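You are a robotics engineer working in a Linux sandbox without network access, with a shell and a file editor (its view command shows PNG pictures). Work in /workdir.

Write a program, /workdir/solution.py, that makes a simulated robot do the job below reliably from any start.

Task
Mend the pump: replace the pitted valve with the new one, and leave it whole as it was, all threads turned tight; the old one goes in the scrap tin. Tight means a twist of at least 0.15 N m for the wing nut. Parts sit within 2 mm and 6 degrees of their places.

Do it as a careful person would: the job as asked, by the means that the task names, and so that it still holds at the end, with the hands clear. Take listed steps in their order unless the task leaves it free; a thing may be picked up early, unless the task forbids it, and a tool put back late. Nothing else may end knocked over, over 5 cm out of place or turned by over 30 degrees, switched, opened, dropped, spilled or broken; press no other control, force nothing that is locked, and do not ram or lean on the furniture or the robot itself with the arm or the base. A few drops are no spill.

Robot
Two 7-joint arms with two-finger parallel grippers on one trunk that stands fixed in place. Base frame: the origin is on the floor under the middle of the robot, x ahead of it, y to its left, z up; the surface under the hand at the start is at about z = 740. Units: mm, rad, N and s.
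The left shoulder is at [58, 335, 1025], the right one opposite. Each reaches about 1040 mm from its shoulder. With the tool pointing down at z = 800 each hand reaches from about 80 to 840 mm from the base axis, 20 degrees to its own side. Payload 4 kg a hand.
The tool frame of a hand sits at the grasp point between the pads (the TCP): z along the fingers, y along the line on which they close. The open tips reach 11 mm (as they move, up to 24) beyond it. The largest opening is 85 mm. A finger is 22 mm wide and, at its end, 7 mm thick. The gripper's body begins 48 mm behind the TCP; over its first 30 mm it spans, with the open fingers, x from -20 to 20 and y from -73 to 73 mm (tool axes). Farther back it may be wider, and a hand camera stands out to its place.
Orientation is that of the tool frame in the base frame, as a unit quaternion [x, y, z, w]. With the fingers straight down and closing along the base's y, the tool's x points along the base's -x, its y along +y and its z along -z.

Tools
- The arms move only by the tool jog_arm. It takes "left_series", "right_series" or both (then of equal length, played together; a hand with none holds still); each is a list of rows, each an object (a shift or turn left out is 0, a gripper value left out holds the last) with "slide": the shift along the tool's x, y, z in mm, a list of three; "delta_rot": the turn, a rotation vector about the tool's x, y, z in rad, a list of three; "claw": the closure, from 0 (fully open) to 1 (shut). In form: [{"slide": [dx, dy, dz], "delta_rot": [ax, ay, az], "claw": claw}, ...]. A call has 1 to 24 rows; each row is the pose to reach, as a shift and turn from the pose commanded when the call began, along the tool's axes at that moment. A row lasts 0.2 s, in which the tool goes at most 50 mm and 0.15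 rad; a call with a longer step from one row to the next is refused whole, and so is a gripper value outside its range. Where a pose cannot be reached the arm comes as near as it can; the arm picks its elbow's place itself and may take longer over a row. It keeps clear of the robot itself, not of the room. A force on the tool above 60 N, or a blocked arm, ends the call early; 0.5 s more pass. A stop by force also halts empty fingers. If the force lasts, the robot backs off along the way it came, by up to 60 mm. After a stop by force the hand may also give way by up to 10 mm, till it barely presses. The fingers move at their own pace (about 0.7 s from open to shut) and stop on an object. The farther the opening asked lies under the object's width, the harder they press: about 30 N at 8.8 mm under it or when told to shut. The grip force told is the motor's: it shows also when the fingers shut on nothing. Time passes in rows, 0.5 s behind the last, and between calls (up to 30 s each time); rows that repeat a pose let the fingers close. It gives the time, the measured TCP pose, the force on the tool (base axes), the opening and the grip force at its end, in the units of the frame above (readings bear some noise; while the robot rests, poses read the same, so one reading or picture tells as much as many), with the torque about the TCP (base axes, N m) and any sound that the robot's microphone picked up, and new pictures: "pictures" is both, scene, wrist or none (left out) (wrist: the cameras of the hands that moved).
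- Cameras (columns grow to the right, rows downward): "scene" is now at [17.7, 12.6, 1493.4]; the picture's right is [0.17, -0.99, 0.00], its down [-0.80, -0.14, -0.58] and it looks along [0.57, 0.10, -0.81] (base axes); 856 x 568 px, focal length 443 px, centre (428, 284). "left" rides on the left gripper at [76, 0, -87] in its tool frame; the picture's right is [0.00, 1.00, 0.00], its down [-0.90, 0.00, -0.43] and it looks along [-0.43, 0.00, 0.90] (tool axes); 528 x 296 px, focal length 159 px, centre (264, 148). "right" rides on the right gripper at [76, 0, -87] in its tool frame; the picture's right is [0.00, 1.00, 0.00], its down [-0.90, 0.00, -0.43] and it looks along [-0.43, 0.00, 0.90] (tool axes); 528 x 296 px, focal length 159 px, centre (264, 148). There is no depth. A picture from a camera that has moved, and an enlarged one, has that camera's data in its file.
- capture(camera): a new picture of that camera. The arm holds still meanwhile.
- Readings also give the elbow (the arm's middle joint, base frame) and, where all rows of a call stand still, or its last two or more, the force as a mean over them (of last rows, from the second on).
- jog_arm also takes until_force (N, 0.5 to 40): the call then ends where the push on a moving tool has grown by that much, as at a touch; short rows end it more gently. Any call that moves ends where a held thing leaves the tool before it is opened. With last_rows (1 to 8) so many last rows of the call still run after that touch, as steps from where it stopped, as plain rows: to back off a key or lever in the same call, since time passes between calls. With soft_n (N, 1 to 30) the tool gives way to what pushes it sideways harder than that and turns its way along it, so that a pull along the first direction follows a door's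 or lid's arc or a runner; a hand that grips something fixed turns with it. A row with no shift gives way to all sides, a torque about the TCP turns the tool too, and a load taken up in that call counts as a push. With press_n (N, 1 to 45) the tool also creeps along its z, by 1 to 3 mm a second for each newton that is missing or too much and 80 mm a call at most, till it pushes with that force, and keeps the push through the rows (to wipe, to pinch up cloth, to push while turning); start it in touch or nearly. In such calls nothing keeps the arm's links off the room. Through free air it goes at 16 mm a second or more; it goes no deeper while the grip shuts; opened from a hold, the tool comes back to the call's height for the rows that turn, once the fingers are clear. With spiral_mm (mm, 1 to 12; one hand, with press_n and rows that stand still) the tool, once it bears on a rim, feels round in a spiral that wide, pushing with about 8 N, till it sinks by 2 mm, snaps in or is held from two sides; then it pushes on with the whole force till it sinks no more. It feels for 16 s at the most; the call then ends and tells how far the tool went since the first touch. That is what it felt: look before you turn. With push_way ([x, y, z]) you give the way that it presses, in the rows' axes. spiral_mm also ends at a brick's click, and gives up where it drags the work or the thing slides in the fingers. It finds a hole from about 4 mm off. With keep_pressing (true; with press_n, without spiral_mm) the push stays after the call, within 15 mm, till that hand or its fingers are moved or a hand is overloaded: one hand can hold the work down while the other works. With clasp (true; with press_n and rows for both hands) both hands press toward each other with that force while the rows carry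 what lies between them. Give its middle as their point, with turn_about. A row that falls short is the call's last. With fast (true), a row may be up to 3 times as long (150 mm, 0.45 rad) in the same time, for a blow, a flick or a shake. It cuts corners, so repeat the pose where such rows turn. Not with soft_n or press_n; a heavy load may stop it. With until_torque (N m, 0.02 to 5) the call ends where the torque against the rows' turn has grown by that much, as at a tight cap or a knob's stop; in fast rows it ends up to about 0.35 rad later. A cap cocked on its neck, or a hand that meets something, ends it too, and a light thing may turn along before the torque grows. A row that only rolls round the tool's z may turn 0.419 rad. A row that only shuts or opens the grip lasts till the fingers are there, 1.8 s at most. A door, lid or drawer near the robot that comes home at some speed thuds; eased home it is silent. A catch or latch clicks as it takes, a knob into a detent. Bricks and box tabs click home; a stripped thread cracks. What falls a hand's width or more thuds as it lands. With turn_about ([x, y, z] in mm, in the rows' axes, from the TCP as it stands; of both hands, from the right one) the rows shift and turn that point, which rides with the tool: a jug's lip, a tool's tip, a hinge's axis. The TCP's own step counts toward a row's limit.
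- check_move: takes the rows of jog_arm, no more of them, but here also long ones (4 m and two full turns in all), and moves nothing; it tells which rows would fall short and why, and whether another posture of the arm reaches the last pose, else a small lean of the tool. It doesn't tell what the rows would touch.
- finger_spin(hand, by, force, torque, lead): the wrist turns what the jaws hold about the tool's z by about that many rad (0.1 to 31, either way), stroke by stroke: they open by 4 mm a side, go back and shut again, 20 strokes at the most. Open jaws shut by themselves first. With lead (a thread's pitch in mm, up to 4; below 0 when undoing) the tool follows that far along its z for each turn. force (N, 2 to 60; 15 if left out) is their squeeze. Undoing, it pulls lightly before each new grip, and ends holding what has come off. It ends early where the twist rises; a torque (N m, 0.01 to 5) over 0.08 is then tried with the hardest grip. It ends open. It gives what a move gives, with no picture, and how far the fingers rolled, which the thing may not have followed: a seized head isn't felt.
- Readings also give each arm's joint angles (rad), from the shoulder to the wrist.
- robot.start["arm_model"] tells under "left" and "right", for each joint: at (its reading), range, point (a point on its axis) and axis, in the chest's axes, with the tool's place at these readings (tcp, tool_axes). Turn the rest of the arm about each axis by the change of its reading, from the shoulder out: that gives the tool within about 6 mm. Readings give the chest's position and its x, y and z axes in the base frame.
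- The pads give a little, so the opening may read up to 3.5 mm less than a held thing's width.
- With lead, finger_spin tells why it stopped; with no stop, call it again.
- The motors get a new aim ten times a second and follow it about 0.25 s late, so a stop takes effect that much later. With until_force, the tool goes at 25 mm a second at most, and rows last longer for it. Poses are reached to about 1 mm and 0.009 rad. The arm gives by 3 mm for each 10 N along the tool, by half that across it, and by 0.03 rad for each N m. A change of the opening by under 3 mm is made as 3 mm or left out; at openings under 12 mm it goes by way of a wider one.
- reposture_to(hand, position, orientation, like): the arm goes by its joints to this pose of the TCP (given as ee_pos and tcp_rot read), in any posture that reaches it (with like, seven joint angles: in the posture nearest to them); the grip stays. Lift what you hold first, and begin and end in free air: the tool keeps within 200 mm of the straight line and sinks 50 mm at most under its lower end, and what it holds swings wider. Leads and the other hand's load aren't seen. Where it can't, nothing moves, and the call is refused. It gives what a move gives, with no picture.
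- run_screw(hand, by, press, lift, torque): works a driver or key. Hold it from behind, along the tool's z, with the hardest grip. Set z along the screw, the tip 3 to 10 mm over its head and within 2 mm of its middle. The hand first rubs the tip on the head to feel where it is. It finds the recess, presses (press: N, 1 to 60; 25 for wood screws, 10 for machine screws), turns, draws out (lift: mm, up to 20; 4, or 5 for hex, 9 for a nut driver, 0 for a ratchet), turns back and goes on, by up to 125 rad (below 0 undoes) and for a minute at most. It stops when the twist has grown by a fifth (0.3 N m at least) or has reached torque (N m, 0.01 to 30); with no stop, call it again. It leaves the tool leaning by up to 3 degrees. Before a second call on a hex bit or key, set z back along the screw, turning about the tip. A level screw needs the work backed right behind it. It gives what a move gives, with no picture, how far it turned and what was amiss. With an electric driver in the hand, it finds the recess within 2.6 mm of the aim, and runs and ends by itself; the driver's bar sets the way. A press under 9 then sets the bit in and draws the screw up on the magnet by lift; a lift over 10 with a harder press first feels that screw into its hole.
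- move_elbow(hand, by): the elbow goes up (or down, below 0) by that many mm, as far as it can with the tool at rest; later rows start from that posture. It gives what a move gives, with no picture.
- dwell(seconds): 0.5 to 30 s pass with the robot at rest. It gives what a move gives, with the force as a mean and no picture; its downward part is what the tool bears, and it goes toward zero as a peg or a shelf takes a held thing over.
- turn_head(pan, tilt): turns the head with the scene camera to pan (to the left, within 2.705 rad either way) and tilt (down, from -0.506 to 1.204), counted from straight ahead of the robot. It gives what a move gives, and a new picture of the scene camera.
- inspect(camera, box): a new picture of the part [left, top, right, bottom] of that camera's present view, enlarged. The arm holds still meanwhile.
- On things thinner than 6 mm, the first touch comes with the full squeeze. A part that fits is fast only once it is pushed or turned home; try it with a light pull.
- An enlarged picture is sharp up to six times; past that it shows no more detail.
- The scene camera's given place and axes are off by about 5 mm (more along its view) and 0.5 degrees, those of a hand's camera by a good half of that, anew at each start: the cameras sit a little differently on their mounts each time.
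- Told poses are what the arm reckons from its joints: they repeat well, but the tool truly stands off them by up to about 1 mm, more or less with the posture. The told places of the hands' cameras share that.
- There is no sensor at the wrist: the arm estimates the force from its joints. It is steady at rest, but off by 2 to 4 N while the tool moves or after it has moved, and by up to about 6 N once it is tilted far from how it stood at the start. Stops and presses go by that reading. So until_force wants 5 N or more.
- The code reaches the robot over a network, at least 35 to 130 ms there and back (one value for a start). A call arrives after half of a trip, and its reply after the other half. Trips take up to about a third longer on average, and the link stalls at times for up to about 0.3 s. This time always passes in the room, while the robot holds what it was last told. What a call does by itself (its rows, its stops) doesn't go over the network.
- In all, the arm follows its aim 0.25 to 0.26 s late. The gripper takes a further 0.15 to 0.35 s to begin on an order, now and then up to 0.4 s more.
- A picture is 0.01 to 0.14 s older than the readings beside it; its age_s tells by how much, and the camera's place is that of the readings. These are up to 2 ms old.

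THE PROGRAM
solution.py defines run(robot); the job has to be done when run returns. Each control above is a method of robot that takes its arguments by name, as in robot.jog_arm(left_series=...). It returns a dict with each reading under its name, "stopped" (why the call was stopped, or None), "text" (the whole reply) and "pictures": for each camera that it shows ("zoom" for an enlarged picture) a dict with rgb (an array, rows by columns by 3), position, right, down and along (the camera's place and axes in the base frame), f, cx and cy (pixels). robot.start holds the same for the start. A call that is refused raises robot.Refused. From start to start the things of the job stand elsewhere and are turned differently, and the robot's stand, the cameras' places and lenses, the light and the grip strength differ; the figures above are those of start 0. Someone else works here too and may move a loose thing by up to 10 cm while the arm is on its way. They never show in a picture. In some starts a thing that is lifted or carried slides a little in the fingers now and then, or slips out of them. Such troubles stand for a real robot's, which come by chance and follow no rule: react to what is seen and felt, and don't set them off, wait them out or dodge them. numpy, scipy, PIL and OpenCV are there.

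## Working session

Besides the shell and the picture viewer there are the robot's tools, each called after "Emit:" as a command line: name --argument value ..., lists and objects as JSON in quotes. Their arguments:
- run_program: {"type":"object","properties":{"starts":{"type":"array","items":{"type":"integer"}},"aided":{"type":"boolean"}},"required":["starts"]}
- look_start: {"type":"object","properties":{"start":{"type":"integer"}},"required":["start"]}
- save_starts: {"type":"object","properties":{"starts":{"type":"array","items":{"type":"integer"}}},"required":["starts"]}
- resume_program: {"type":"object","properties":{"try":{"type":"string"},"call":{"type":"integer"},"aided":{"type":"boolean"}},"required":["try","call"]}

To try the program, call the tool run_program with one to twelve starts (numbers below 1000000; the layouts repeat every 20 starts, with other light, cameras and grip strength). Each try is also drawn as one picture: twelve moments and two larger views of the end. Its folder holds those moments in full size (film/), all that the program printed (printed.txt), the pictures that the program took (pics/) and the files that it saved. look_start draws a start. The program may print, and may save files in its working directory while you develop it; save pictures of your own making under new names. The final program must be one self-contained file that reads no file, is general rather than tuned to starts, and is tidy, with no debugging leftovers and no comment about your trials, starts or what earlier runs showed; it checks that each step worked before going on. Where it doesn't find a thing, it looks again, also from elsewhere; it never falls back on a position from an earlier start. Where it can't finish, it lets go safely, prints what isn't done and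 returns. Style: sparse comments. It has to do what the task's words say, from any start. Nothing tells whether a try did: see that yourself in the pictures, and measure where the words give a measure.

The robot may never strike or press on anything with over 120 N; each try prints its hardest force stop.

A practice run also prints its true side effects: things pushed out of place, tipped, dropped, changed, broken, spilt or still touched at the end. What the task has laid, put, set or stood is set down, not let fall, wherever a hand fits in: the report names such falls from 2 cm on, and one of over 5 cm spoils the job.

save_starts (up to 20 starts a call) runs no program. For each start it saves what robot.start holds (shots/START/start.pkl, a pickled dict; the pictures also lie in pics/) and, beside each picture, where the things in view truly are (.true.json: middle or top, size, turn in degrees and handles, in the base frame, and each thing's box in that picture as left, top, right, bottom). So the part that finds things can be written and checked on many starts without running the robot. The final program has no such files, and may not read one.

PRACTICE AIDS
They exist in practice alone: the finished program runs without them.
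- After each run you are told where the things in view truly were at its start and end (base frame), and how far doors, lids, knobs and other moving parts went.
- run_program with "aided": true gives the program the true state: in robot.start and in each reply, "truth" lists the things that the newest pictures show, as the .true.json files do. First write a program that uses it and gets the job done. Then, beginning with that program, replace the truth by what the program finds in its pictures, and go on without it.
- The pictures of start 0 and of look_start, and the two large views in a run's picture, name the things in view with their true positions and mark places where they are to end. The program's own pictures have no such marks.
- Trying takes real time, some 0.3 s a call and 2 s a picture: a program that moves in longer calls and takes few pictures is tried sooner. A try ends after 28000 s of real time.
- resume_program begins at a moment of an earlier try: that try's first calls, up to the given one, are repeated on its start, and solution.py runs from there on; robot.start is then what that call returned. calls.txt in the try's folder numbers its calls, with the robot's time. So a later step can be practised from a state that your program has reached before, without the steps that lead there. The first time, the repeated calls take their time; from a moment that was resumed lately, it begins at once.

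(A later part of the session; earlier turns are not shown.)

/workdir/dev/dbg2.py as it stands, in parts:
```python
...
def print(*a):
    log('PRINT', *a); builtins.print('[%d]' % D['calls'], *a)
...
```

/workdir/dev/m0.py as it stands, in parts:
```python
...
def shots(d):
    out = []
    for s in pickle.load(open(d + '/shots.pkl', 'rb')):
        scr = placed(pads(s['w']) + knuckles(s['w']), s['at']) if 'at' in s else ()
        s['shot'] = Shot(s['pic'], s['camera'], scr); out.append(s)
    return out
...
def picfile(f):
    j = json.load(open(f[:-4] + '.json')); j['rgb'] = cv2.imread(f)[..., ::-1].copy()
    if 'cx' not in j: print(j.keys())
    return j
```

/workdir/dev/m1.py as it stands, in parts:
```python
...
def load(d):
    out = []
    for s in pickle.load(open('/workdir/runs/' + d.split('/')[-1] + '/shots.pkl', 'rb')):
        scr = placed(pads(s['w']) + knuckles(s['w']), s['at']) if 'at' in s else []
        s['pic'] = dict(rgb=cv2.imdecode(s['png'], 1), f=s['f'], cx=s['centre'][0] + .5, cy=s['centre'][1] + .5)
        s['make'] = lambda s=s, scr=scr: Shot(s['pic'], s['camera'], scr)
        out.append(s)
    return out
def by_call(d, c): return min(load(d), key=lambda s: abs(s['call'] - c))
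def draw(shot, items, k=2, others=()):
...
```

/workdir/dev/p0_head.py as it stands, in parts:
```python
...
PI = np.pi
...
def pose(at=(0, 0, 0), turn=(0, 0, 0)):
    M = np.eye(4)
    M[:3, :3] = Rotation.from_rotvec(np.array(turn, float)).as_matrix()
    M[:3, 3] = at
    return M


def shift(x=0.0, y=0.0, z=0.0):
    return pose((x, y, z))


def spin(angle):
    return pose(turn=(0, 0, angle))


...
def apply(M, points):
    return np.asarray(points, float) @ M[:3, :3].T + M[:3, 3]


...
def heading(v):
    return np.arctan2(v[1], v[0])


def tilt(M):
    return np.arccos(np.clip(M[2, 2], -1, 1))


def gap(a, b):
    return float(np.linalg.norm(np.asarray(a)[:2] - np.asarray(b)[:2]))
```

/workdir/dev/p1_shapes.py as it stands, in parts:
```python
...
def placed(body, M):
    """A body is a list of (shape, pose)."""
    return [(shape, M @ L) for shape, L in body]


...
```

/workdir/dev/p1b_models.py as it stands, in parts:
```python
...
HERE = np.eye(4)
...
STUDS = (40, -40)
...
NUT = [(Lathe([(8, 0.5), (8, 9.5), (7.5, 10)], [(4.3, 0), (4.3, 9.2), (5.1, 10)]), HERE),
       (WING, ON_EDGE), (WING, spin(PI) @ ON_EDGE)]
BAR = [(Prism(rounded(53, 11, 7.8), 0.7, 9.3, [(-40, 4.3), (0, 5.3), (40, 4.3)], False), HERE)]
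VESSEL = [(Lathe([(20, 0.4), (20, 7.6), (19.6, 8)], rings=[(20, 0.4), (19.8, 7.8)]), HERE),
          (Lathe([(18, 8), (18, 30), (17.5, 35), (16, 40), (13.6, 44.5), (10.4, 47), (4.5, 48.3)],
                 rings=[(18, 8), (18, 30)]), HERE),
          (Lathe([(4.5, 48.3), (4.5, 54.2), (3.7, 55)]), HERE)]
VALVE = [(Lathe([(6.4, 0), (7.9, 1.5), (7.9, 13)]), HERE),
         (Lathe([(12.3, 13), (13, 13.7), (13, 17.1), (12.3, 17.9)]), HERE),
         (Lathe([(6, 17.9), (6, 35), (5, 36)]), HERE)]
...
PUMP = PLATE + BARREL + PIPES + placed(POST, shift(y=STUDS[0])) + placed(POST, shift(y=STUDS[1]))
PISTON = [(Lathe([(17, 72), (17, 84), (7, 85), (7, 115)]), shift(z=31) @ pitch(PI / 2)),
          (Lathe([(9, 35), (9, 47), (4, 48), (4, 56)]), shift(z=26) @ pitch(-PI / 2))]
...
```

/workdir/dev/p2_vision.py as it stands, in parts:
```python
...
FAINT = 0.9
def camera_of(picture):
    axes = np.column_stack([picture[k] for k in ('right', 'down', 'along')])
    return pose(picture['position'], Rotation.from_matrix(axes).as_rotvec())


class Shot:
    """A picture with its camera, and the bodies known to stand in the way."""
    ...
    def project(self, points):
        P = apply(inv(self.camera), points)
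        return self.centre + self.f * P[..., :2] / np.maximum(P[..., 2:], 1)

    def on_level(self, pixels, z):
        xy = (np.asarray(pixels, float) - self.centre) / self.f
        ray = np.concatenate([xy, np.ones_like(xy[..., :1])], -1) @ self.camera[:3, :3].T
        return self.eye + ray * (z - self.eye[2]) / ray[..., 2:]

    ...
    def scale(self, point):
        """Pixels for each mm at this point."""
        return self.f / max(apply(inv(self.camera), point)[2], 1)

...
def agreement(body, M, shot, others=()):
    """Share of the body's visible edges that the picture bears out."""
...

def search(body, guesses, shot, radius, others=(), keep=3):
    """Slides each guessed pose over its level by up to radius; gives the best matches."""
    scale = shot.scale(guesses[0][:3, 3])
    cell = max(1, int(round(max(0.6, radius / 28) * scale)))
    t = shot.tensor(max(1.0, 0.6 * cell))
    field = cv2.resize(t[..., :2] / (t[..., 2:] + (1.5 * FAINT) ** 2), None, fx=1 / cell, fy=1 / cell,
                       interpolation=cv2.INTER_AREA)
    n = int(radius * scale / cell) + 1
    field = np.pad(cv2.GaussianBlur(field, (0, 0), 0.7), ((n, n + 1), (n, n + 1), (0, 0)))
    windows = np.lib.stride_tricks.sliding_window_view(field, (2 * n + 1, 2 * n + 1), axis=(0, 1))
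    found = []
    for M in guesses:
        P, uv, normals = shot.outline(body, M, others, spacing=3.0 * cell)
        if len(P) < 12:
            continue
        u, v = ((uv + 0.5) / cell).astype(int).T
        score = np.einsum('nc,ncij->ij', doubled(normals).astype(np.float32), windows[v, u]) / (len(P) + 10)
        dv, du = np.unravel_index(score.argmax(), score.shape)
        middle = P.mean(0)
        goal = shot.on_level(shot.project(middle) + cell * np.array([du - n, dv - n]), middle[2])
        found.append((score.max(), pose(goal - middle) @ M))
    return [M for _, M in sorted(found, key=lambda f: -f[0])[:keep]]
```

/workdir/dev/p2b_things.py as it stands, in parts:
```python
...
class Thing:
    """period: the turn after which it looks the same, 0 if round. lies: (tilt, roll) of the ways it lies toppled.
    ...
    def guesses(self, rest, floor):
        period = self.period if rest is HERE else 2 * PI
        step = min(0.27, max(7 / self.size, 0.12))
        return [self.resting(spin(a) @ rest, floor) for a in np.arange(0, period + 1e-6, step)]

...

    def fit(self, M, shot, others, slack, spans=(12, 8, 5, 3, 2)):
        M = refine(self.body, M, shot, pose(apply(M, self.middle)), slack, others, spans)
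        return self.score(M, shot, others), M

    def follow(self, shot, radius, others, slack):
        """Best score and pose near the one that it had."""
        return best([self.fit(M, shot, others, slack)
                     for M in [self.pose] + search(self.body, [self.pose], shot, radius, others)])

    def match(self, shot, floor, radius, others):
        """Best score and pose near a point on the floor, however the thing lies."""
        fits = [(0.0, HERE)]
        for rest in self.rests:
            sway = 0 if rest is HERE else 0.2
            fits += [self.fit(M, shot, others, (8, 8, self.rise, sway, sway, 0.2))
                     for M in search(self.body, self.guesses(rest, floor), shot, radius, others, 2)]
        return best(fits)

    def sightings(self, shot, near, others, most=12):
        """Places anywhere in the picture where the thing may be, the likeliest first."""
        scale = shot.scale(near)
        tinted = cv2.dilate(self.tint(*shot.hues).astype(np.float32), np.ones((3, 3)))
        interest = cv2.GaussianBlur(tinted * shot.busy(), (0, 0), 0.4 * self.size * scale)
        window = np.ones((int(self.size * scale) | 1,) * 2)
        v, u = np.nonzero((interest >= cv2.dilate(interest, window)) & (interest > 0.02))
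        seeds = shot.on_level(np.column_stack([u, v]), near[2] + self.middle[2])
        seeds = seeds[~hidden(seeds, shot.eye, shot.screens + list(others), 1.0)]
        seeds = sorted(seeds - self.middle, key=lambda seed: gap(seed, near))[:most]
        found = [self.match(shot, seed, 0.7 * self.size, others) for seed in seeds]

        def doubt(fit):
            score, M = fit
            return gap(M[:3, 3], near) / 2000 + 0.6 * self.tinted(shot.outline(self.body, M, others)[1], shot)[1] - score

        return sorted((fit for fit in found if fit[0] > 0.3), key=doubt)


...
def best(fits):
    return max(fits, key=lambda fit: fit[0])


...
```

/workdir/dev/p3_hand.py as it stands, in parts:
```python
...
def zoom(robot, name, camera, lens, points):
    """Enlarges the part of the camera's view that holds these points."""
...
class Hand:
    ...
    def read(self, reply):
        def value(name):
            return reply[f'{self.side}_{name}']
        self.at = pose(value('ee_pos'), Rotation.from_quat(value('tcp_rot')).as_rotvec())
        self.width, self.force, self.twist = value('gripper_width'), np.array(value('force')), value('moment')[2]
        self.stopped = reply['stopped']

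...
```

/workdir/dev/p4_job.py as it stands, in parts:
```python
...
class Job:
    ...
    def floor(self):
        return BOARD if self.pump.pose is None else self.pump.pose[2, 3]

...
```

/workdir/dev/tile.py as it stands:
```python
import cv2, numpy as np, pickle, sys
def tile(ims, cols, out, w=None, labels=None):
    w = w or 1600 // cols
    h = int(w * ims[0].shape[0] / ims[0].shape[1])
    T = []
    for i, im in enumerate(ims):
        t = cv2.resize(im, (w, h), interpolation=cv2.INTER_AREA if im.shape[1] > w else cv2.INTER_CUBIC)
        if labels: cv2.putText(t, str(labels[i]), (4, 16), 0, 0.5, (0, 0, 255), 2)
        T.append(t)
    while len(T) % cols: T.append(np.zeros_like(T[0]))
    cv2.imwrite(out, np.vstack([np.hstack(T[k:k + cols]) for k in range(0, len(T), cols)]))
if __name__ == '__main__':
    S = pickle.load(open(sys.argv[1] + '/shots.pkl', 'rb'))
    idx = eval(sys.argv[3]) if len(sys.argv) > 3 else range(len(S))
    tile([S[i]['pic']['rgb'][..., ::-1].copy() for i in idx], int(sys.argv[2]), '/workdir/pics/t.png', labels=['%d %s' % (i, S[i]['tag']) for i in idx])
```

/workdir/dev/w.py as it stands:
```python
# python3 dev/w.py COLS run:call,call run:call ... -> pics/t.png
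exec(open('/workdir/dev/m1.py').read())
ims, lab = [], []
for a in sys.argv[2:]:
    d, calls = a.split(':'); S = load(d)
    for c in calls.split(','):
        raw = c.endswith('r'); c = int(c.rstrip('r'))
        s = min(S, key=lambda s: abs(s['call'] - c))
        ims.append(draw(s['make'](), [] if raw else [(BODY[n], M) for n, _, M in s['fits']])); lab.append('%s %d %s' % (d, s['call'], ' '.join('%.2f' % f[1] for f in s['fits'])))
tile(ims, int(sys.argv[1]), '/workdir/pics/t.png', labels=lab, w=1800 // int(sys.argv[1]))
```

Emit:
run_program --starts '[1,15]'

```text
start 1: the program ran to its end; ended at 112 s after 41 calls; force stops 0; side effects: none; picture: runs/023_start1/film.png
truly, at the start (base frame, mm): new valve middle [565.0, 121.0, 773.0], turned 31.0 degrees; air vessel middle [515.0, 0.0, 838.0], turned -90.0 degrees; clamp bar middle [515.0, 0.0, 864.0], turned -90.0 degrees; wing nut middle [515.0, 40.0, 879.0], turned -90.0 degrees; wing nut middle [515.0, -40.0, 879.0], turned -90.0 degrees; pump tin top [580.0, -175.0, 759.0], turned -90.0 degrees; scrap tin middle [580.0, -175.0, 766.0], turned -90.0 degrees; feed pump middle [545.0, 0.0, 817.0], turned -90.0 degrees; pump kit board middle [510.0, 0.0, 758.0], turned -90.0 degrees; safety valve middle [455.0, 315.0, 769.0], turned -90.0 degrees; grease cup middle [375.0, 315.0, 758.0], turned -90.0 degrees; engine lamp middle [453.0, 385.0, 773.0], turned -90.0 degrees
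truly, at the end (base frame, mm): new valve middle [565.0, 121.0, 773.0], turned 31.0 degrees; air vessel middle [515.0, 0.0, 838.0], turned -90.0 degrees; clamp bar middle [515.0, 0.0, 864.0], turned -90.0 degrees; wing nut middle [515.0, 40.0, 885.0], turned -59.0 degrees; wing nut middle [515.0, -40.0, 879.0], turned -90.0 degrees; pump tin top [580.0, -175.0, 759.0], turned -90.0 degrees; whistle middle [455.0, 450.0, 777.0], turned -90.0 degrees; engine lamp middle [453.0, 385.0, 773.0], turned -90.0 degrees; wooden tray middle [470.0, -420.0, 754.0], turned -90.0 degrees; engine lamp middle [373.0, 450.0, 773.0], turned -90.0 degrees; safety valve middle [455.0, 315.0, 769.0], turned -90.0 degrees; carrying block middle [570.0, 395.0, 752.0], turned -90.0 degrees; grease cup middle [375.0, 385.0, 758.0], turned -90.0 degrees; grease cup middle [375.0, 315.0, 758.0], turned -90.0 degrees; duster middle [723.0, -410.0, 753.0], its own corners [[613.0, -308.0, 745.0], [623.0, -522.0, 741.0], [830.0, -538.0, 741.0], [834.0, -285.0, 741.0]], 37% lying open; scrap tin middle [580.0, -175.0, 766.0], turned -90.0 degrees

start 15: the program ran to its end; ended at 117 s after 41 calls; force stops 0; side effects: none; picture: runs/023_start15/film.png
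truly, at the start (base frame, mm): new valve middle [578.0, 28.0, 773.0], turned -11.0 degrees; air vessel middle [565.0, -100.0, 838.0], turned -90.0 degrees; clamp bar middle [565.0, -100.0, 864.0], turned -90.0 degrees; wing nut middle [565.0, -60.0, 879.0], turned -90.0 degrees; wing nut middle [565.0, -140.0, 879.0], turned -90.0 degrees; pump tin top [630.0, -275.0, 759.0], turned -90.0 degrees; safety valve middle [505.0, 215.0, 769.0], turned -90.0 degrees; grease cup middle [425.0, 215.0, 758.0], turned -90.0 degrees; engine lamp middle [503.0, 285.0, 773.0], turned -90.0 degrees; grease cup middle [425.0, 285.0, 758.0], turned -90.0 degrees; feed pump middle [595.0, -100.0, 817.0], turned -90.0 degrees; whistle middle [505.0, 350.0, 777.0], turned -90.0 degrees; engine lamp middle [423.0, 350.0, 773.0], turned -90.0 degrees; pump kit board middle [560.0, -100.0, 758.0], turned -90.0 degrees; carrying block middle [620.0, 295.0, 752.0], turned -90.0 degrees
truly, at the end (base frame, mm): new valve middle [578.0, 28.0, 773.0], turned -11.0 degrees; air vessel middle [565.0, -100.0, 838.0], turned -90.0 degrees; clamp bar middle [565.0, -100.0, 864.0], turned -90.0 degrees; wing nut middle [565.0, -60.0, 884.0], turned -78.0 degrees; wing nut middle [565.0, -140.0, 879.0], turned -90.0 degrees; pump tin top [630.0, -275.0, 759.0], turned -90.0 degrees; whistle middle [505.0, 350.0, 777.0], turned -90.0 degrees; engine lamp middle [423.0, 350.0, 773.0], turned -90.0 degrees; wooden tray middle [520.0, -520.0, 754.0], turned -90.0 degrees; engine lamp middle [503.0, 285.0, 773.0], turned -90.0 degrees; grease cup middle [425.0, 285.0, 758.0], turned -90.0 degrees; carrying block middle [620.0, 295.0, 752.0], turned -90.0 degrees; safety valve middle [505.0,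 215.0, 769.0], turned -90.0 degrees; scrap tin middle [630.0, -275.0, 766.0], turned -90.0 degrees; grease cup middle [425.0, 215.0, 758.0], turned -90.0 degrees; duster middle [773.0, -510.0, 753.0], its own corners [[663.0, -408.0, 745.0], [673.0, -622.0, 741.0], [880.0, -638.0, 741.0], [884.0, -385.0, 741.0]], 37% lying open
```

```bash
cd /workdir; for s in 1 15; do echo == $s; grep -E ' \. [lr]|True|False|Trace|Error|Refus' runs/023_start$s/log.txt | sed -E 's/F \[[^]]*\]//' | cut -c1-170; done
```

```text
== 1
   1    2.1  . l reposture_to [ 479.8  430.9 1000.2] y0.60 w 85.2  M 0.01 q -0.3 0.3 -0.0 1.6 0.0 1.2 2.8 e1421 
   2    2.1  True
   3    4.9  . r reposture_to [ 479.6 -430.6  999.4] y-0.59 w 85.2  M 0.03 q -0.3 0.3 -0.0 1.6 0.0 1.2 2.8 e1422 
   4    4.9  True
   6   12.0   . r 11 [527.1  -1.5 941.2] y-1.58 w 44.4  M 0.09 q 0.6 0.7 0.1 1.2 -0.0 1.3 1.0 e1345 
   7   12.0    -> True
   8   13.4   . r 2 [516.2  39.8 941.9] y-1.58 w 44.4  M 0.1 q 0.7 0.7 0.0 1.1 -0.0 1.3 0.9 e1335 
   9   14.2   . r 1 [516.1  39.3 931.5] y-1.58 w 44.4  M 0.02 q 0.7 0.7 0.0 1.1 -0.0 1.3 0.9 e1333 
  11   19.6   . r 22 [515.7  40.  931.8] y-4.34 w 44.4  M 0.17 q 1.0 0.8 0.7 1.1 -0.5 1.4 -1.6 e1313 
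  12   20.8   . r 3 [515.   40.5 931.6] y-4.71 w 44.4  M 0.17 q 1.0 0.8 0.8 1.1 -0.5 1.4 -1.9 e1308 
  13   22.8    . r 7 [514.8  40.9 897.4] y-4.71 w 44.4  M 0.03 q 1.0 0.9 0.8 1.2 -0.6 1.3 -1.9 e1296 
  14   24.7   . r 1 [514.8  40.8 897.5] y-4.71 w 15.9  M 0.07 q 1.0 0.9 0.8 1.2 -0.6 1.3 -1.9 e1296 
  15   28.4  . r 10 [515.2  39.7 898.4] y-1.07 w 15.9  M 0.05 q 0.3 1.0 -1.0 1.2 0.8 1.4 0.9 e1257 
  16   33.2  . r 11 [514.8  40.6 897.4] y-4.22 w 15.9  M 0.04 q 1.2 1.0 1.3 1.2 -1.0 1.5 -1.2 e1233 
  17   36.0  . r 8 [515.1  40.1 898.6] y-1.07 w 15.9  M -0.06 q 0.2 1.0 -1.1 1.2 0.9 1.4 0.9 e1253 
  18   41.5  . r 11 [514.8  40.7 898.3] y-4.22 w 15.9  M -0.01 q 1.2 1.0 1.2 1.2 -0.9 1.5 -1.2 e1239 
  19   44.3  . r 8 [515.2  39.9 899.4] y-1.07 w 15.9  M 0.02 q 0.2 1.0 -1.1 1.2 0.9 1.4 0.9 e1247 
  20   50.2  . r 11 [515.   40.6 898.8] y-4.22 w 15.9  M 0.07 q 1.2 1.0 1.2 1.2 -0.9 1.5 -1.2 e1244 
  21   53.0  . r 8 [515.2  40.4 899.6] y-1.07 w 15.9  M -0.02 q 0.2 1.0 -1.1 1.2 0.9 1.4 0.8 e1242 
  22   57.8  . r 11 [514.9  40.7 899.6] y-4.22 w 15.9  M 0.01 q 1.2 1.0 1.2 1.2 -0.9 1.5 -1.2 e1250 
  23   60.6  . r 8 [515.2  40.2 900.3] y-1.07 w 15.9  M -0.1 q 0.2 1.1 -1.2 1.2 0.9 1.5 0.8 e1238 
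  24   65.8  . r 11 [515.   40.6 899.9] y-4.22 w 15.9  M -0.05 q 1.2 1.0 1.1 1.2 -0.9 1.4 -1.2 e1256 
  25   68.2  . r move_elbow [515.   40.7 900. ] y-4.22 w 15.9  M -0.03 q 0.8 0.8 0.3 1.2 -0.2 1.2 -1.6 e1321  right hand out of reach, approached as far as the arm can: r
  26   71.5  . r 8 [515.2  40.4 900.8] y-1.08 w 15.9  M -0.07 q 0.2 1.0 -1.1 1.1 0.9 1.4 0.9 e1253 
  27   76.3  . r 11 [515.2  40.4 900.6] y-4.22 w 15.9  M -0.05 q 1.2 1.0 1.2 1.2 -0.9 1.5 -1.2 e1241 
  28   79.1  . r 8 [515.1  40.5 901.5] y-1.08 w 15.9  M 0.03 q 0.2 1.0 -1.1 1.2 0.9 1.4 0.8 e1247 
  29   84.3  . r 11 [515.1  40.6 901.2] y-4.22 w 15.9  M 0.09 q 1.2 1.0 1.2 1.2 -0.9 1.5 -1.2 e1248 
  30   87.1  . r 8 [515.4  40.3 902.3] y-1.07 w 15.9  M -0.01 q 0.2 1.0 -1.2 1.1 0.9 1.5 0.8 e1242 
  31   92.2  . r 11 [515.1  40.8 902.1] y-4.22 w 15.9  M -0.01 q 1.2 1.0 1.2 1.2 -0.9 1.5 -1.2 e1252 
  32   93.6  . r 1 [515.1  40.8 902.1] y-4.22 w 43.5  M -0.01 q 1.2 1.0 1.2 1.2 -0.9 1.5 -1.2 e1252 
  33   94.4  . r 1 [515.3  39.9 941.5] y-4.22 w 43.5  M 0.16 q 1.2 0.9 1.2 1.1 -0.8 1.5 -1.3 e1267 
  34   96.9  . r move_elbow [515.3  40.2 941.7] y-4.22 w 43.5  M 0.03 q 0.8 0.7 0.3 1.1 -0.2 1.3 -1.6 e1332  right hand out of reach, approached as far as the arm can: ro
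  35  101.7  . r 21 [330.2   0.2 941.1] y-1.57 w 43.5  M 0.1 q 0.6 0.4 -0.4 1.7 0.2 1.0 0.5 e1411 
  36  102.9  . r 3 [329.9  -0.1 849.4] y-1.57 w 43.5  M 0.08 q 0.6 0.6 -0.3 1.9 0.3 0.8 0.4 e1382 
  37  104.2  . r 3 [329.8   0.1 941.8] y-1.57 w 43.5  M 0.11 q 0.6 0.4 -0.4 1.7 0.2 1.0 0.5 e1409 
  38  107.5  . r 13 [ 329.6 -200.3  941.2] y0.00 w 43.5  M -0.1 q -0.2 0.2 -0.7 2.1 0.2 0.9 2.5 e1439 
  39  108.7  . r 3 [ 329.5 -199.4  850.2] y0.00 w 43.5  M 0.16 q -0.0 0.4 -0.6 2.2 0.4 0.6 2.3 e1414 
  40  109.9   . r 3 [ 329.8 -199.6  940.8] y0.00 w 43.5  M -0.17 q -0.2 0.2 -0.8 2.1 0.2 0.9 2.5 e1439 
  41  112.1   . r 8 [ 479.8 -431.2  999.9] y-0.30 w 43.5  M -0.02 q -0.6 0.4 -0.5 1.6 0.2 1.2 2.9 e1415 
== 15
   1    2.3  . l reposture_to [ 479.8  430.  1000.5] y0.60 w 85.2  M -0.1 q -0.3 0.3 -0.1 1.6 0.0 1.2 2.8 e1422 
   2    2.3  True
   3    9.2  . r reposture_to [ 480.3 -429.8 1000.4] y-0.60 w 85.2  M 0.08 q -0.2 0.3 -0.0 1.6 0.0 1.2 2.8 e1422 
   4    9.2  True
   6   17.6   . r 9 [ 564.7 -109.9  941. ] y-1.57 w 44.4  M -0.16 q 0.4 0.7 0.1 1.3 -0.0 1.2 1.2 e1359 
   7   17.6    -> True
   8   18.9   . r 2 [564.5 -59.8 939.6] y-1.57 w 44.4  M 0.01 q 0.5 0.7 0.1 1.2 -0.1 1.3 1.1 e1344 
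   9   20.5   . r 1 [564.7 -59.1 929.6] y-1.57 w 44.4  M -0.15 q 0.5 0.7 0.1 1.2 -0.1 1.2 1.1 e1341 
  11   25.9   . r 22 [564.7 -59.4 930.2] y-4.34 w 44.4  M 0.05 q 0.9 0.8 0.7 1.2 -0.5 1.3 -1.3 e1319 
  12   27.0   . r 3 [563.8 -58.5 930.4] y-4.71 w 44.4  M -0.1 q 0.9 0.8 0.8 1.2 -0.6 1.4 -1.7 e1312 
  13   29.0    . r 7 [564.4 -60.2 895.3] y1.57 w 44.4  M 0.05 q 0.9 0.8 0.8 1.3 -0.6 1.3 -1.7 e1301 
  14   30.4   . r 1 [564.4 -59.8 895.6] y1.57 w 16.0  M 0.2 q 0.9 0.8 0.8 1.3 -0.6 1.3 -1.7 e1301 
  15   34.0  . r 10 [564.6 -59.9 896.8] y-1.08 w 15.6  M 0.06 q 0.0 1.0 -1.1 1.2 0.8 1.4 1.0 e1261 
  16   39.0  . r 11 [564.3 -59.9 897.1] y-4.23 w 15.6  M 0.04 q 1.0 1.0 1.2 1.3 -0.9 1.5 -1.0 e1245 
  17   41.7  . r 8 [564.9 -59.6 897.5] y-1.08 w 15.6  M -0.05 q 0.0 1.0 -1.1 1.2 0.9 1.4 1.0 e1257 
  18   46.8  . r 11 [564.4 -59.7 897. ] y-4.22 w 15.6  M -0.08 q 1.0 1.0 1.2 1.3 -0.9 1.4 -1.0 e1250 
  19   49.6  . r 8 [564.9 -60.  898. ] y-1.08 w 15.6  M -0.05 q 0.0 1.0 -1.1 1.2 0.9 1.4 1.0 e1251 
  20   55.0  . r 11 [564.3 -59.5 897.7] y-4.23 w 15.6  M 0.02 q 1.0 1.0 1.2 1.3 -0.9 1.4 -1.0 e1256 
  21   57.8  . r 8 [565.1 -60.3 898.6] y-1.08 w 16.0  M -0.16 q 0.0 1.0 -1.2 1.2 0.9 1.4 1.0 e1245 
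  22   62.6  . r 11 [564.6 -60.  898.6] y-4.22 w 15.6  M -0.15 q 1.0 1.0 1.1 1.3 -0.9 1.4 -1.0 e1262 
  23   65.4  . r 8 [564.8 -59.7 899.4] y-1.08 w 16.0  M -0.14 q 0.0 1.0 -1.2 1.2 1.0 1.5 1.0 e1241 
  24   70.8  . r 11 [564.6 -59.8 899.2] y-4.22 w 16.0  M -0.27 q 1.0 0.9 1.1 1.3 -0.8 1.4 -1.0 e1266 
  25   73.3  . r move_elbow [564.6 -59.8 899.3] y-4.22 w 16.0  M -0.42 q 0.6 0.7 0.2 1.2 -0.2 1.2 -1.4 e1332  right hand out of reach, approached as far as the arm can: r
  26   76.5  . r 8 [564.8 -59.8 900.2] y-1.08 w 16.0  M -0.17 q 0.0 1.0 -1.1 1.2 0.9 1.4 1.0 e1257 
  27   81.8  . r 11 [564.4 -59.5 899.3] y-4.22 w 16.0  M -0.2 q 1.0 1.0 1.2 1.3 -0.9 1.4 -1.0 e1251 
  28   84.7  . r 8 [564.9 -60.1 900. ] y-1.08 w 16.0  M -0.09 q 0.0 1.0 -1.1 1.2 0.9 1.4 1.0 e1252 
  29   90.1  . r 11 [564.4 -59.5 900.1] y-4.22 w 16.0  M -0.06 q 1.0 1.0 1.2 1.3 -0.9 1.4 -1.0 e1257 
  30   92.9  . r 8 [565.  -60.3 901.1] y-1.08 w 16.0  M -0.27 q 0.0 1.0 -1.2 1.2 0.9 1.4 1.0 e1248 
  31   97.7  . r 11 [564.3 -59.6 900.9] y-4.23 w 16.0  M -0.14 q 1.0 1.0 1.2 1.3 -0.9 1.4 -1.0 e1260 
  32   98.9  . r 1 [564.3 -59.6 901. ] y-4.22 w 43.6  M -0.16 q 1.0 1.0 1.2 1.3 -0.9 1.4 -1.0 e1260 
  33   99.7  . r 1 [565.  -60.1 939.7] y-4.22 w 43.6  M -0.29 q 1.0 0.9 1.2 1.2 -0.8 1.5 -1.0 e1276 
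  34  102.2  . r move_elbow [564.7 -60.1 939.8] y-4.22 w 43.6  M -0.04 q 0.6 0.7 0.3 1.2 -0.2 1.3 -1.4 e1342  right hand out of reach, approached as far as the arm can: r
  35  106.9  . r 21 [330.    0.5 940.6] y-1.57 w 43.6  M -0.21 q 0.6 0.4 -0.4 1.7 0.2 1.0 0.5 e1409 
  36  108.1  . r 3 [330.    0.5 849.2] y-1.57 w 43.6  M -0.22 q 0.6 0.6 -0.3 1.9 0.3 0.8 0.4 e1382 
  37  109.5  . r 3 [330.3   0.6 940.8] y-1.57 w 43.6  M -0.09 q 0.6 0.4 -0.4 1.7 0.2 1.0 0.5 e1410 
  38  112.8  . r 13 [ 329.4 -200.4  939.6] y-0.00 w 43.6  M -0.39 q -0.2 0.2 -0.7 2.1 0.2 0.9 2.5 e1439 
  39  114.0  . r 3 [ 329.7 -199.9  849.9] y-0.00 w 43.6  M -0.11 q -0.0 0.4 -0.6 2.2 0.4 0.6 2.3 e1415 
  40  115.2   . r 3 [ 329.2 -199.4  940. ] y-0.00 w 43.6  M -0.14 q -0.2 0.2 -0.8 2.1 0.2 0.9 2.5 e1439 
  41  117.4   . r 8 [ 480.3 -430.9  999.7] y-0.30 w 43.6  M -0.04 q -0.6 0.4 -0.5 1.6 0.2 1.2 2.9 e1414 
```

```bash
cd /workdir
cat > /tmp/c.py <<'E'
exec(open('/workdir/dev/m0.py').read())
valve=Thing('valve',VALVE,brass,0,[(111,0),(68,0)])
ims=[]
for n in (6,7,16):
    S={s['tag']:s for s in shots('/workdir/runs/017_start%d'%n)}
    T={t['name']:t for t in json.load(open('/workdir/shots/%d/pics/000_scene.true.json'%n))['things']}
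    V=np.array(T['new valve']['centre']); print(T['new valve'])
    for tag in ('valve high','valve','valve wide'):
        sh=S[tag]['shot']; t0=time.time()
        sc,M=valve.match(sh,np.array([V[0]+8,V[1]-9,755.]),25,[])
        print(n,tag,'%.2f'%sc,apply(M,valve.middle)-V,round(np.degrees(tilt(M))),'%.2f'%heading(M[:3,2]),'%.1f'%(time.time()-t0))
        ims.append(draw(sh,[(VALVE,M)]))
tile(ims,3,'/workdir/pics/t.png',w=600)
E
python3 /tmp/c.py
```

```text
{'name': 'new valve', 'centre': [619.0, 282.0, 754.0], 'size': [26.0, 26.0, 36.0], 'yaw': 70.0, 'tilt': 120, 'foot_top_z': [731.0, 776.0], 'box': [297, 264, 310, 274]}
6 valve high 0.64 [-2.3   1.02  5.13] 116 1.62 0.2
6 valve 0.75 [ 0.11  0.51 -0.2 ] 120 1.60 0.3
6 valve wide 0.46 [ 0.71 -5.61  7.25] 55 2.92 0.2
{'name': 'new valve', 'centre': [553.0, 71.0, 767.0], 'size': [26.0, 26.0, 36.0], 'yaw': -105.0, 'tilt': 111, 'foot_top_z': [743.0, 790.0], 'box': [390, 294, 400, 307]}
7 valve high 0.33 [-10.46  -0.02   7.7 ] 0 -2.73 0.3
7 valve 0.76 [ 0.74 -0.16 -0.38] 111 3.12 0.3
7 valve wide 0.37 [-10.53  -0.36  -1.8 ] 0 -1.93 0.2
{'name': 'new valve', 'centre': [587.0, 134.0, 767.0], 'size': [26.0, 26.0, 36.0], 'yaw': -92.0, 'tilt': 111, 'foot_top_z': [746.0, 787.0], 'box': [388, 264, 397, 274]}
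16 valve high 0.75 [ 1.99  1.26 -1.75] 110 0.03 0.3
16 valve 0.75 [ 1.78  1.04 -0.58] 111 0.03 0.3
16 valve wide 0.76 [ 2.03  0.96 -1.08] 111 0.03 0.2
```

View /workdir/pics/t.png

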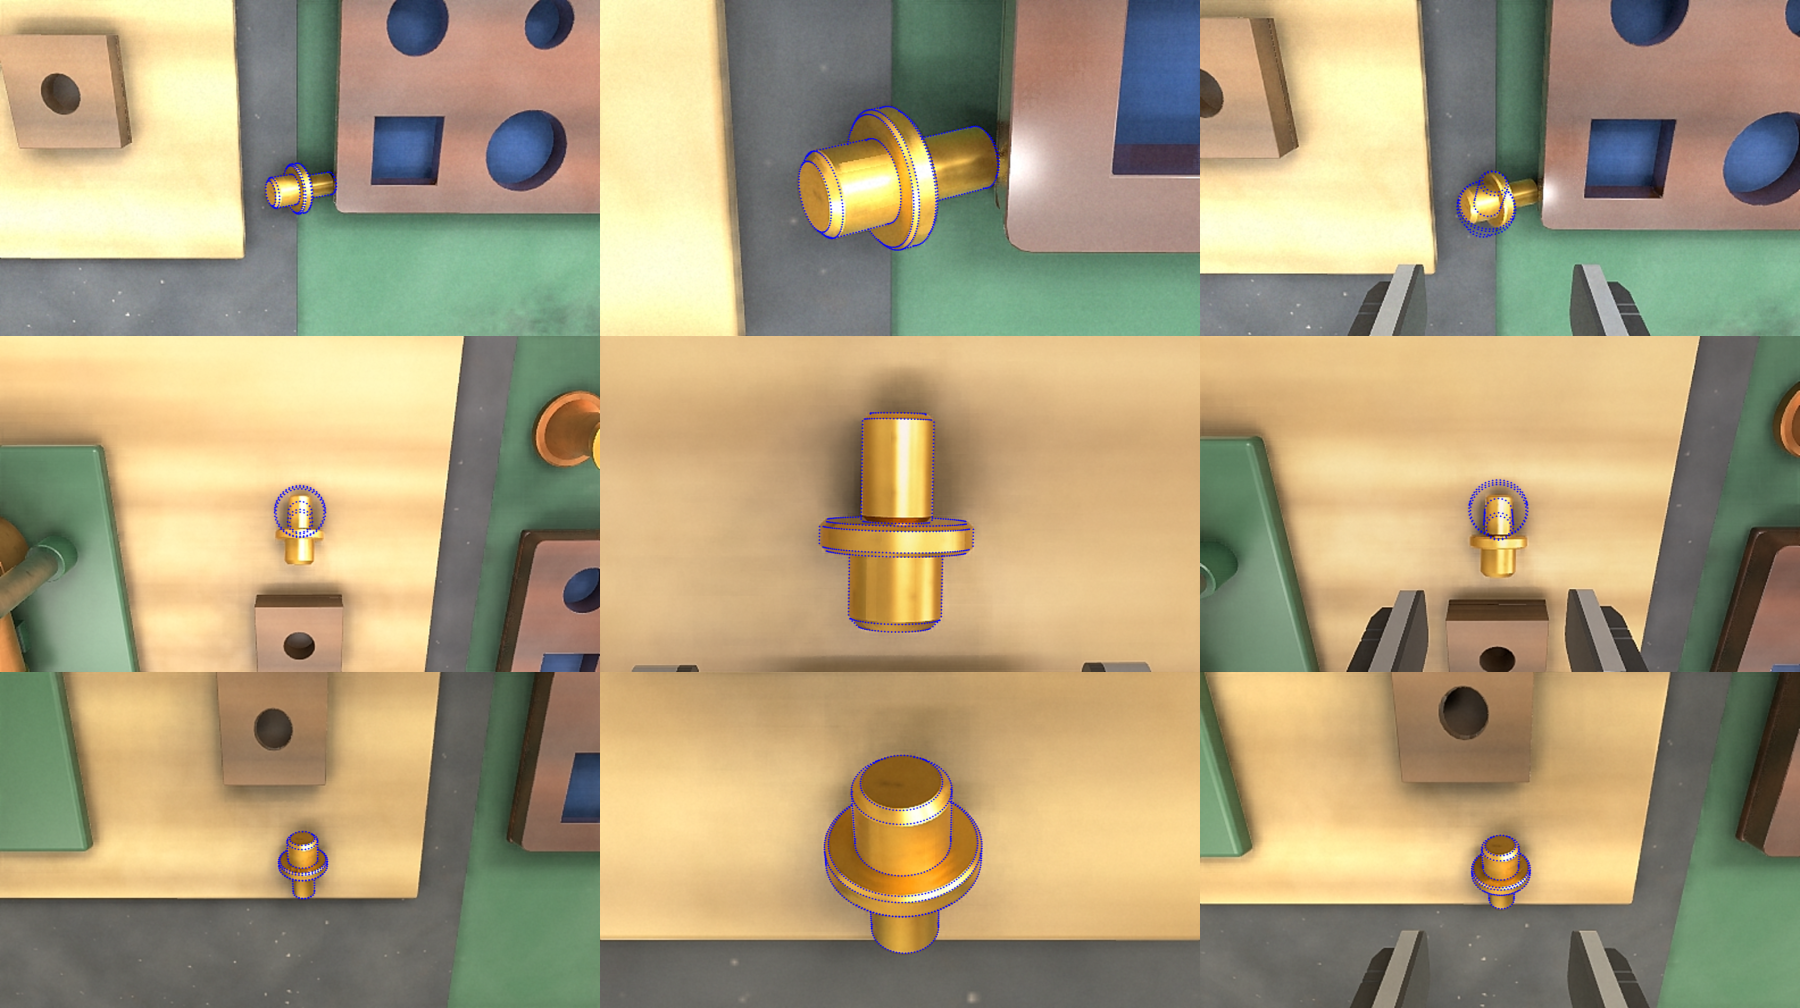

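```bash
cd /workdir; cat > /tmp/c2.py <<'E'
exec(open('/workdir/dev/m0.py').read())
valve=Thing('valve',VALVE,brass,0,[(111,0),(68,0)])
for n,tag in ((7,'valve high'),(7,'valve wide'),(6,'valve wide')):
    S={s['tag']:s for s in shots('/workdir/runs/017_start%d'%n)}
    T={t['name']:t for t in json.load(open('/workdir/shots/%d/pics/000_scene.true.json'%n))['things']}
    V=np.array(T['new valve']['centre']); sh=S[tag]['shot']
    print(n,tag,'scale %.1f'%sh.scale(V))
    for M in search(VALVE,valve.guesses(valve.rests[1],np.array([V[0]+8,V[1]-9,755.])),sh,25,[],6):
        print('  ',apply(M,valve.middle)-V,'%.2f'%heading(M[:3,2]),['%.2f'%valve.fit(M,sh,[],(8,8,8,.2,.2,.2),sp)[0] for sp in ((12,8,5,3,2),(6,4,3,2),(4,3,2,2))], '%.2f'%agreement(VALVE,valve.fit(M,sh,[],(8,8,8,.2,.2,.2),(6,4,3,2))[1],sh))
E
python3 /tmp/c2.py
```

```text
7 valve high scale 1.7
   [26.15  9.34 -0.19] 2.97 ['0.11', '0.10', '0.09'] 0.31
   [26.15 14.33 -0.19] -3.04 ['0.07', '0.06', '0.05'] 0.41
   [27.49 18.05 -0.19] 2.70 ['0.00', '0.00', '0.00'] 0.28
   [-12.51  11.21  -0.19] 1.89 ['0.23', '0.18', '0.19'] 0.24
   [-7.79 12.47 -0.19] 1.62 ['0.20', '0.21', '0.21'] 0.25
   [-7.8   6.6  -0.19] 1.35 ['0.28', '0.25', '0.29'] 0.28
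7 valve wide scale 2.0
   [22.13  3.35 -0.19] 2.97 ['0.31', '0.35', '0.35'] 0.39
   [22.13  0.2  -0.19] -3.04 ['0.32', '0.35', '0.36'] 0.35
   [23.36 -1.89 -0.19] -2.77 ['0.27', '0.27', '0.28'] 0.27
   [-14.57  10.63  -0.19] 1.89 ['0.16', '0.17', '0.20'] 0.23
   [-12.5    8.76  -0.19] 1.62 ['0.27', '0.20', '0.20'] 0.25
   [23.35 -0.88 -0.19] 2.70 ['0.25', '0.24', '0.25'] 0.24
6 valve wide scale 1.9
   [ 1.7  -6.05 12.81] -0.07 ['0.41', '0.42', '0.41'] 0.42
   [ 1.7  -7.01 12.81] -0.34 ['0.40', '0.39', '0.40'] 0.39
   [-4.56  1.62 12.81] 1.62 ['0.70', '0.69', '0.69'] 0.69
   [ 1.69 -6.05 12.81] 0.00 ['0.42', '0.43', '0.42'] 0.43
   [-14.73 -13.36  12.81] -2.50 ['0.25', '0.30', '0.29'] 0.30
   [-3.45 -5.97 12.81] 0.54 ['0.37', '0.37', '0.34'] 0.37
```

```bash
cd /workdir; python3 - <<'E'
p='dev/p2_vision.py'; s=open(p).read()
s=s.replace('''def search(body, guesses, shot, radius, others=(), keep=3):
    """Slides each guessed pose over its level by up to radius; gives the best matches."""''','''def search(body, guesses, shot, radius, others=(), keep=3, weight=1.0):
    """Slides each guessed pose over its level by up to radius; gives the best matches."""''')
s=s.replace('''    field = cv2.resize(t[..., :2] / (t[..., 2:] + (1.5 * FAINT) ** 2), None, fx=1 / cell, fy=1 / cell,
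                       interpolation=cv2.INTER_AREA)''','''    field = cv2.resize(weight * t[..., :2] / (t[..., 2:] + (1.5 * FAINT) ** 2), None, fx=1 / cell, fy=1 / cell,
                       interpolation=cv2.INTER_AREA)''')
open(p,'w').write(s)
p='dev/p2b_things.py'; s=open(p).read()
a=s.index("        fits = [(0.0, HERE)]\n        for rest in self.rests:"); b=s.index("    def sightings")
s=s[:a]+'''        scale = shot.scale(floor)
        near_tint = cv2.dilate(self.tint(*shot.hues).astype(np.float32), np.ones((int(5 * scale) | 1,) * 2))
        weight = 1.0 if self.share < 0.1 else 0.3 + 0.7 * near_tint[..., None]
        levels = (0, -13) if self.rise > 5 and scale * self.size ** 2 > 2 * np.linalg.norm(shot.eye - floor) else (0,)
        fits = [(0.0, HERE)]
        for rest in self.rests:
            sway = 0 if rest is HERE else 0.2
            guesses = [M for z in levels for M in self.guesses(rest, shot.on_level(shot.project(floor), floor[2] + z))]
            fits += [self.fit(M, shot, others, (8, 8, self.rise, sway, sway, 0.2))
                     for M in search(self.body, guesses, shot, radius, others, 3, weight)]
        return best(fits)

'''+s[b:]
s=s.replace("    def fit(self, M, shot, others, slack, spans=(12, 8, 5, 3, 2)):\n","    def fit(self, M, shot, others, slack):\n        spans = [span for span in (12, 8, 5) if span < 4 * shot.scale(M[:3, 3])] + [4, 3, 2]\n")
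s=s.replace("step = min(0.27, max(7 / self.size, 0.12))","step = np.clip(5 / self.size, 0.12, 0.22)")
open(p,'w').write(s)
E
cat > /tmp/a2.py <<'E'
exec(open('/workdir/dev/m0.py').read())
import os
WHOLE=PUMP+placed(VESSEL,shift(z=56))+placed(BAR,shift(z=104)@spin(PI/2))+sum([placed(NUT,shift(0,y,114)@spin(PI/2)) for y in STUDS],[])
pump=Thing('pump',WHOLE,copper,2*PI,share=0.03,rise=1.5)
valve=Thing('valve',VALVE,brass,0,[(111,0),(68,0)])
for d in sorted(glob.glob('/workdir/runs/01[78]_*')):
    n=int(d.split('start')[1])
    T={t['name']:t for t in json.load(open('/workdir/shots/%d/pics/000_scene.true.json'%n))['things']}
    P=np.array(T['clamp bar']['centre'])-(0,0,109); V=np.array(T['new valve']['centre'])
    pics=[picfile(f) for f in sorted(glob.glob(d+'/pics/*zoom.png'))]; pics=[p for p in pics if p['rgb'].shape[1]==856]
    a,b=[Shot(p,camera_of(p)) for p in pics]
    pump.pose=pose(P); s,M2=pump.follow(b,25,[],(8,8,0,0,0,.02))
    off=M2[:3,3]-P; t1=time.time()
    oth=placed(WHOLE+PISTON,M2)
    g=valve.sightings(b,M2[:3,3],oth); t2=time.time()
    out=[n,[('%.2f'%x[0],int(gap(apply(x[1],valve.middle)-off,V)),int(np.degrees(tilt(x[1])))) for x in g[:3]],'%.1fs'%(t2-t1)]
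    if os.path.exists(d+'/shots.pkl'):
        S={s['tag']:s['shot'] for s in shots(d)}
        for tag in ('valve high','valve','valve wide'):
            sc,M=valve.match(S[tag],np.array([V[0]+8,V[1]-9,755.]),25,[]); out+=['|%.2f'%sc,np.round(apply(M,valve.middle)-V,0),round(np.degrees(tilt(M)))]
    print(*out)
E
python3 /tmp/a2.py
```

```text
16 [('0.69', 2, 110), ('0.46', 297, 63), ('0.51', 215, 59)] 3.2s |0.75 [ 2.  1. -2.] 110 |0.75 [ 2.  1. -1.] 111 |0.77 [ 2.  1. -1.] 111
6 [('0.56', 8, 117), ('0.65', 190, 70), ('0.60', 149, 0)] 2.9s |0.64 [-2.  1.  5.] 116 |0.75 [ 0.  1. -0.] 120 |0.71 [ 1.  0. -2.] 120
7 [('0.64', 2, 111), ('0.56', 199, 0), ('0.48', 148, 113)] 3.6s |0.64 [ 1. -0. -1.] 111 |0.76 [ 1. -0. -0.] 111 |0.67 [ 2. -0. -2.] 114
0 [('0.68', 1, 0), ('0.47', 278, 65), ('0.48', 188, 114)] 3.7s
12 [('0.72', 5, 0), ('0.71', 330, 65), ('0.48', 308, 117)] 3.2s |0.76 [ 0. -1. -1.] 0 |0.75 [ 1. -1. -1.] 0 |0.75 [ 1. -0. -1.] 0
15 [('0.75', 0, 0), ('0.50', 249, 61), ('0.49', 199, 0)] 2.6s |0.78 [ 2.  0. -2.] 0 |0.84 [ 1.  0. -0.] 0 |0.75 [ 2.  0. -3.] 0
22 [('0.65', 2, 0), ('0.48', 145, 111), ('0.49', 89, 114)] 2.9s |0.76 [ 1.  0. -2.] 0 |0.84 [ 1. -0.  0.] 0 |0.70 [ 3.  0. -5.] 0
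24 [('0.70', 1, 0), ('0.51', 219, 0), ('0.43', 445, 63)] 3.6s
28 [('0.74', 2, 0), ('0.66', 298, 66), ('0.60', 317, 0)] 3.7s
3 [('0.72', 1, 0), ('0.68', 242, 63), ('0.63', 558, 113)] 3.5s |0.79 [ 2.  0. -5.] 0 |0.87 [1. 1. 0.] 0 |0.76 [ 3.  1. -4.] 0
30 [('0.74', 1, 0), ('0.45', 361, 59), ('0.43', 292, 0)] 2.6s
33 [('0.74', 10, 0), ('0.57', 327, 58), ('0.41', 246, 0)] 2.5s |0.40 [-0.  0. -2.] 0 |0.86 [ 0.  0. -0.] 0 |0.77 [ 1.  1. -1.] 0
37 [('0.73', 2, 0), ('0.55', 186, 0), ('0.34', 284, 0)] 2.6s |0.71 [ 1.  0. -4.] 0 |0.85 [-0.  0.  0.] 0 |0.72 [ 1.  0. -4.] 0
5 [('0.66', 2, 0), ('0.61', 196, 0), ('0.41', 457, 60)] 3.2s |0.78 [ 1. -0. -2.] 0 |0.87 [ 0. -0.  1.] 0 |0.75 [ 3. -0. -5.] 0
9 [('0.73', 2, 0), ('0.57', 156, 60), ('0.34', 546, 119)] 2.7s |0.73 [ 1.  0. -2.] 0 |0.82 [ 0. -0.  0.] 0 |0.70 [ 3. -0. -7.] 0
```

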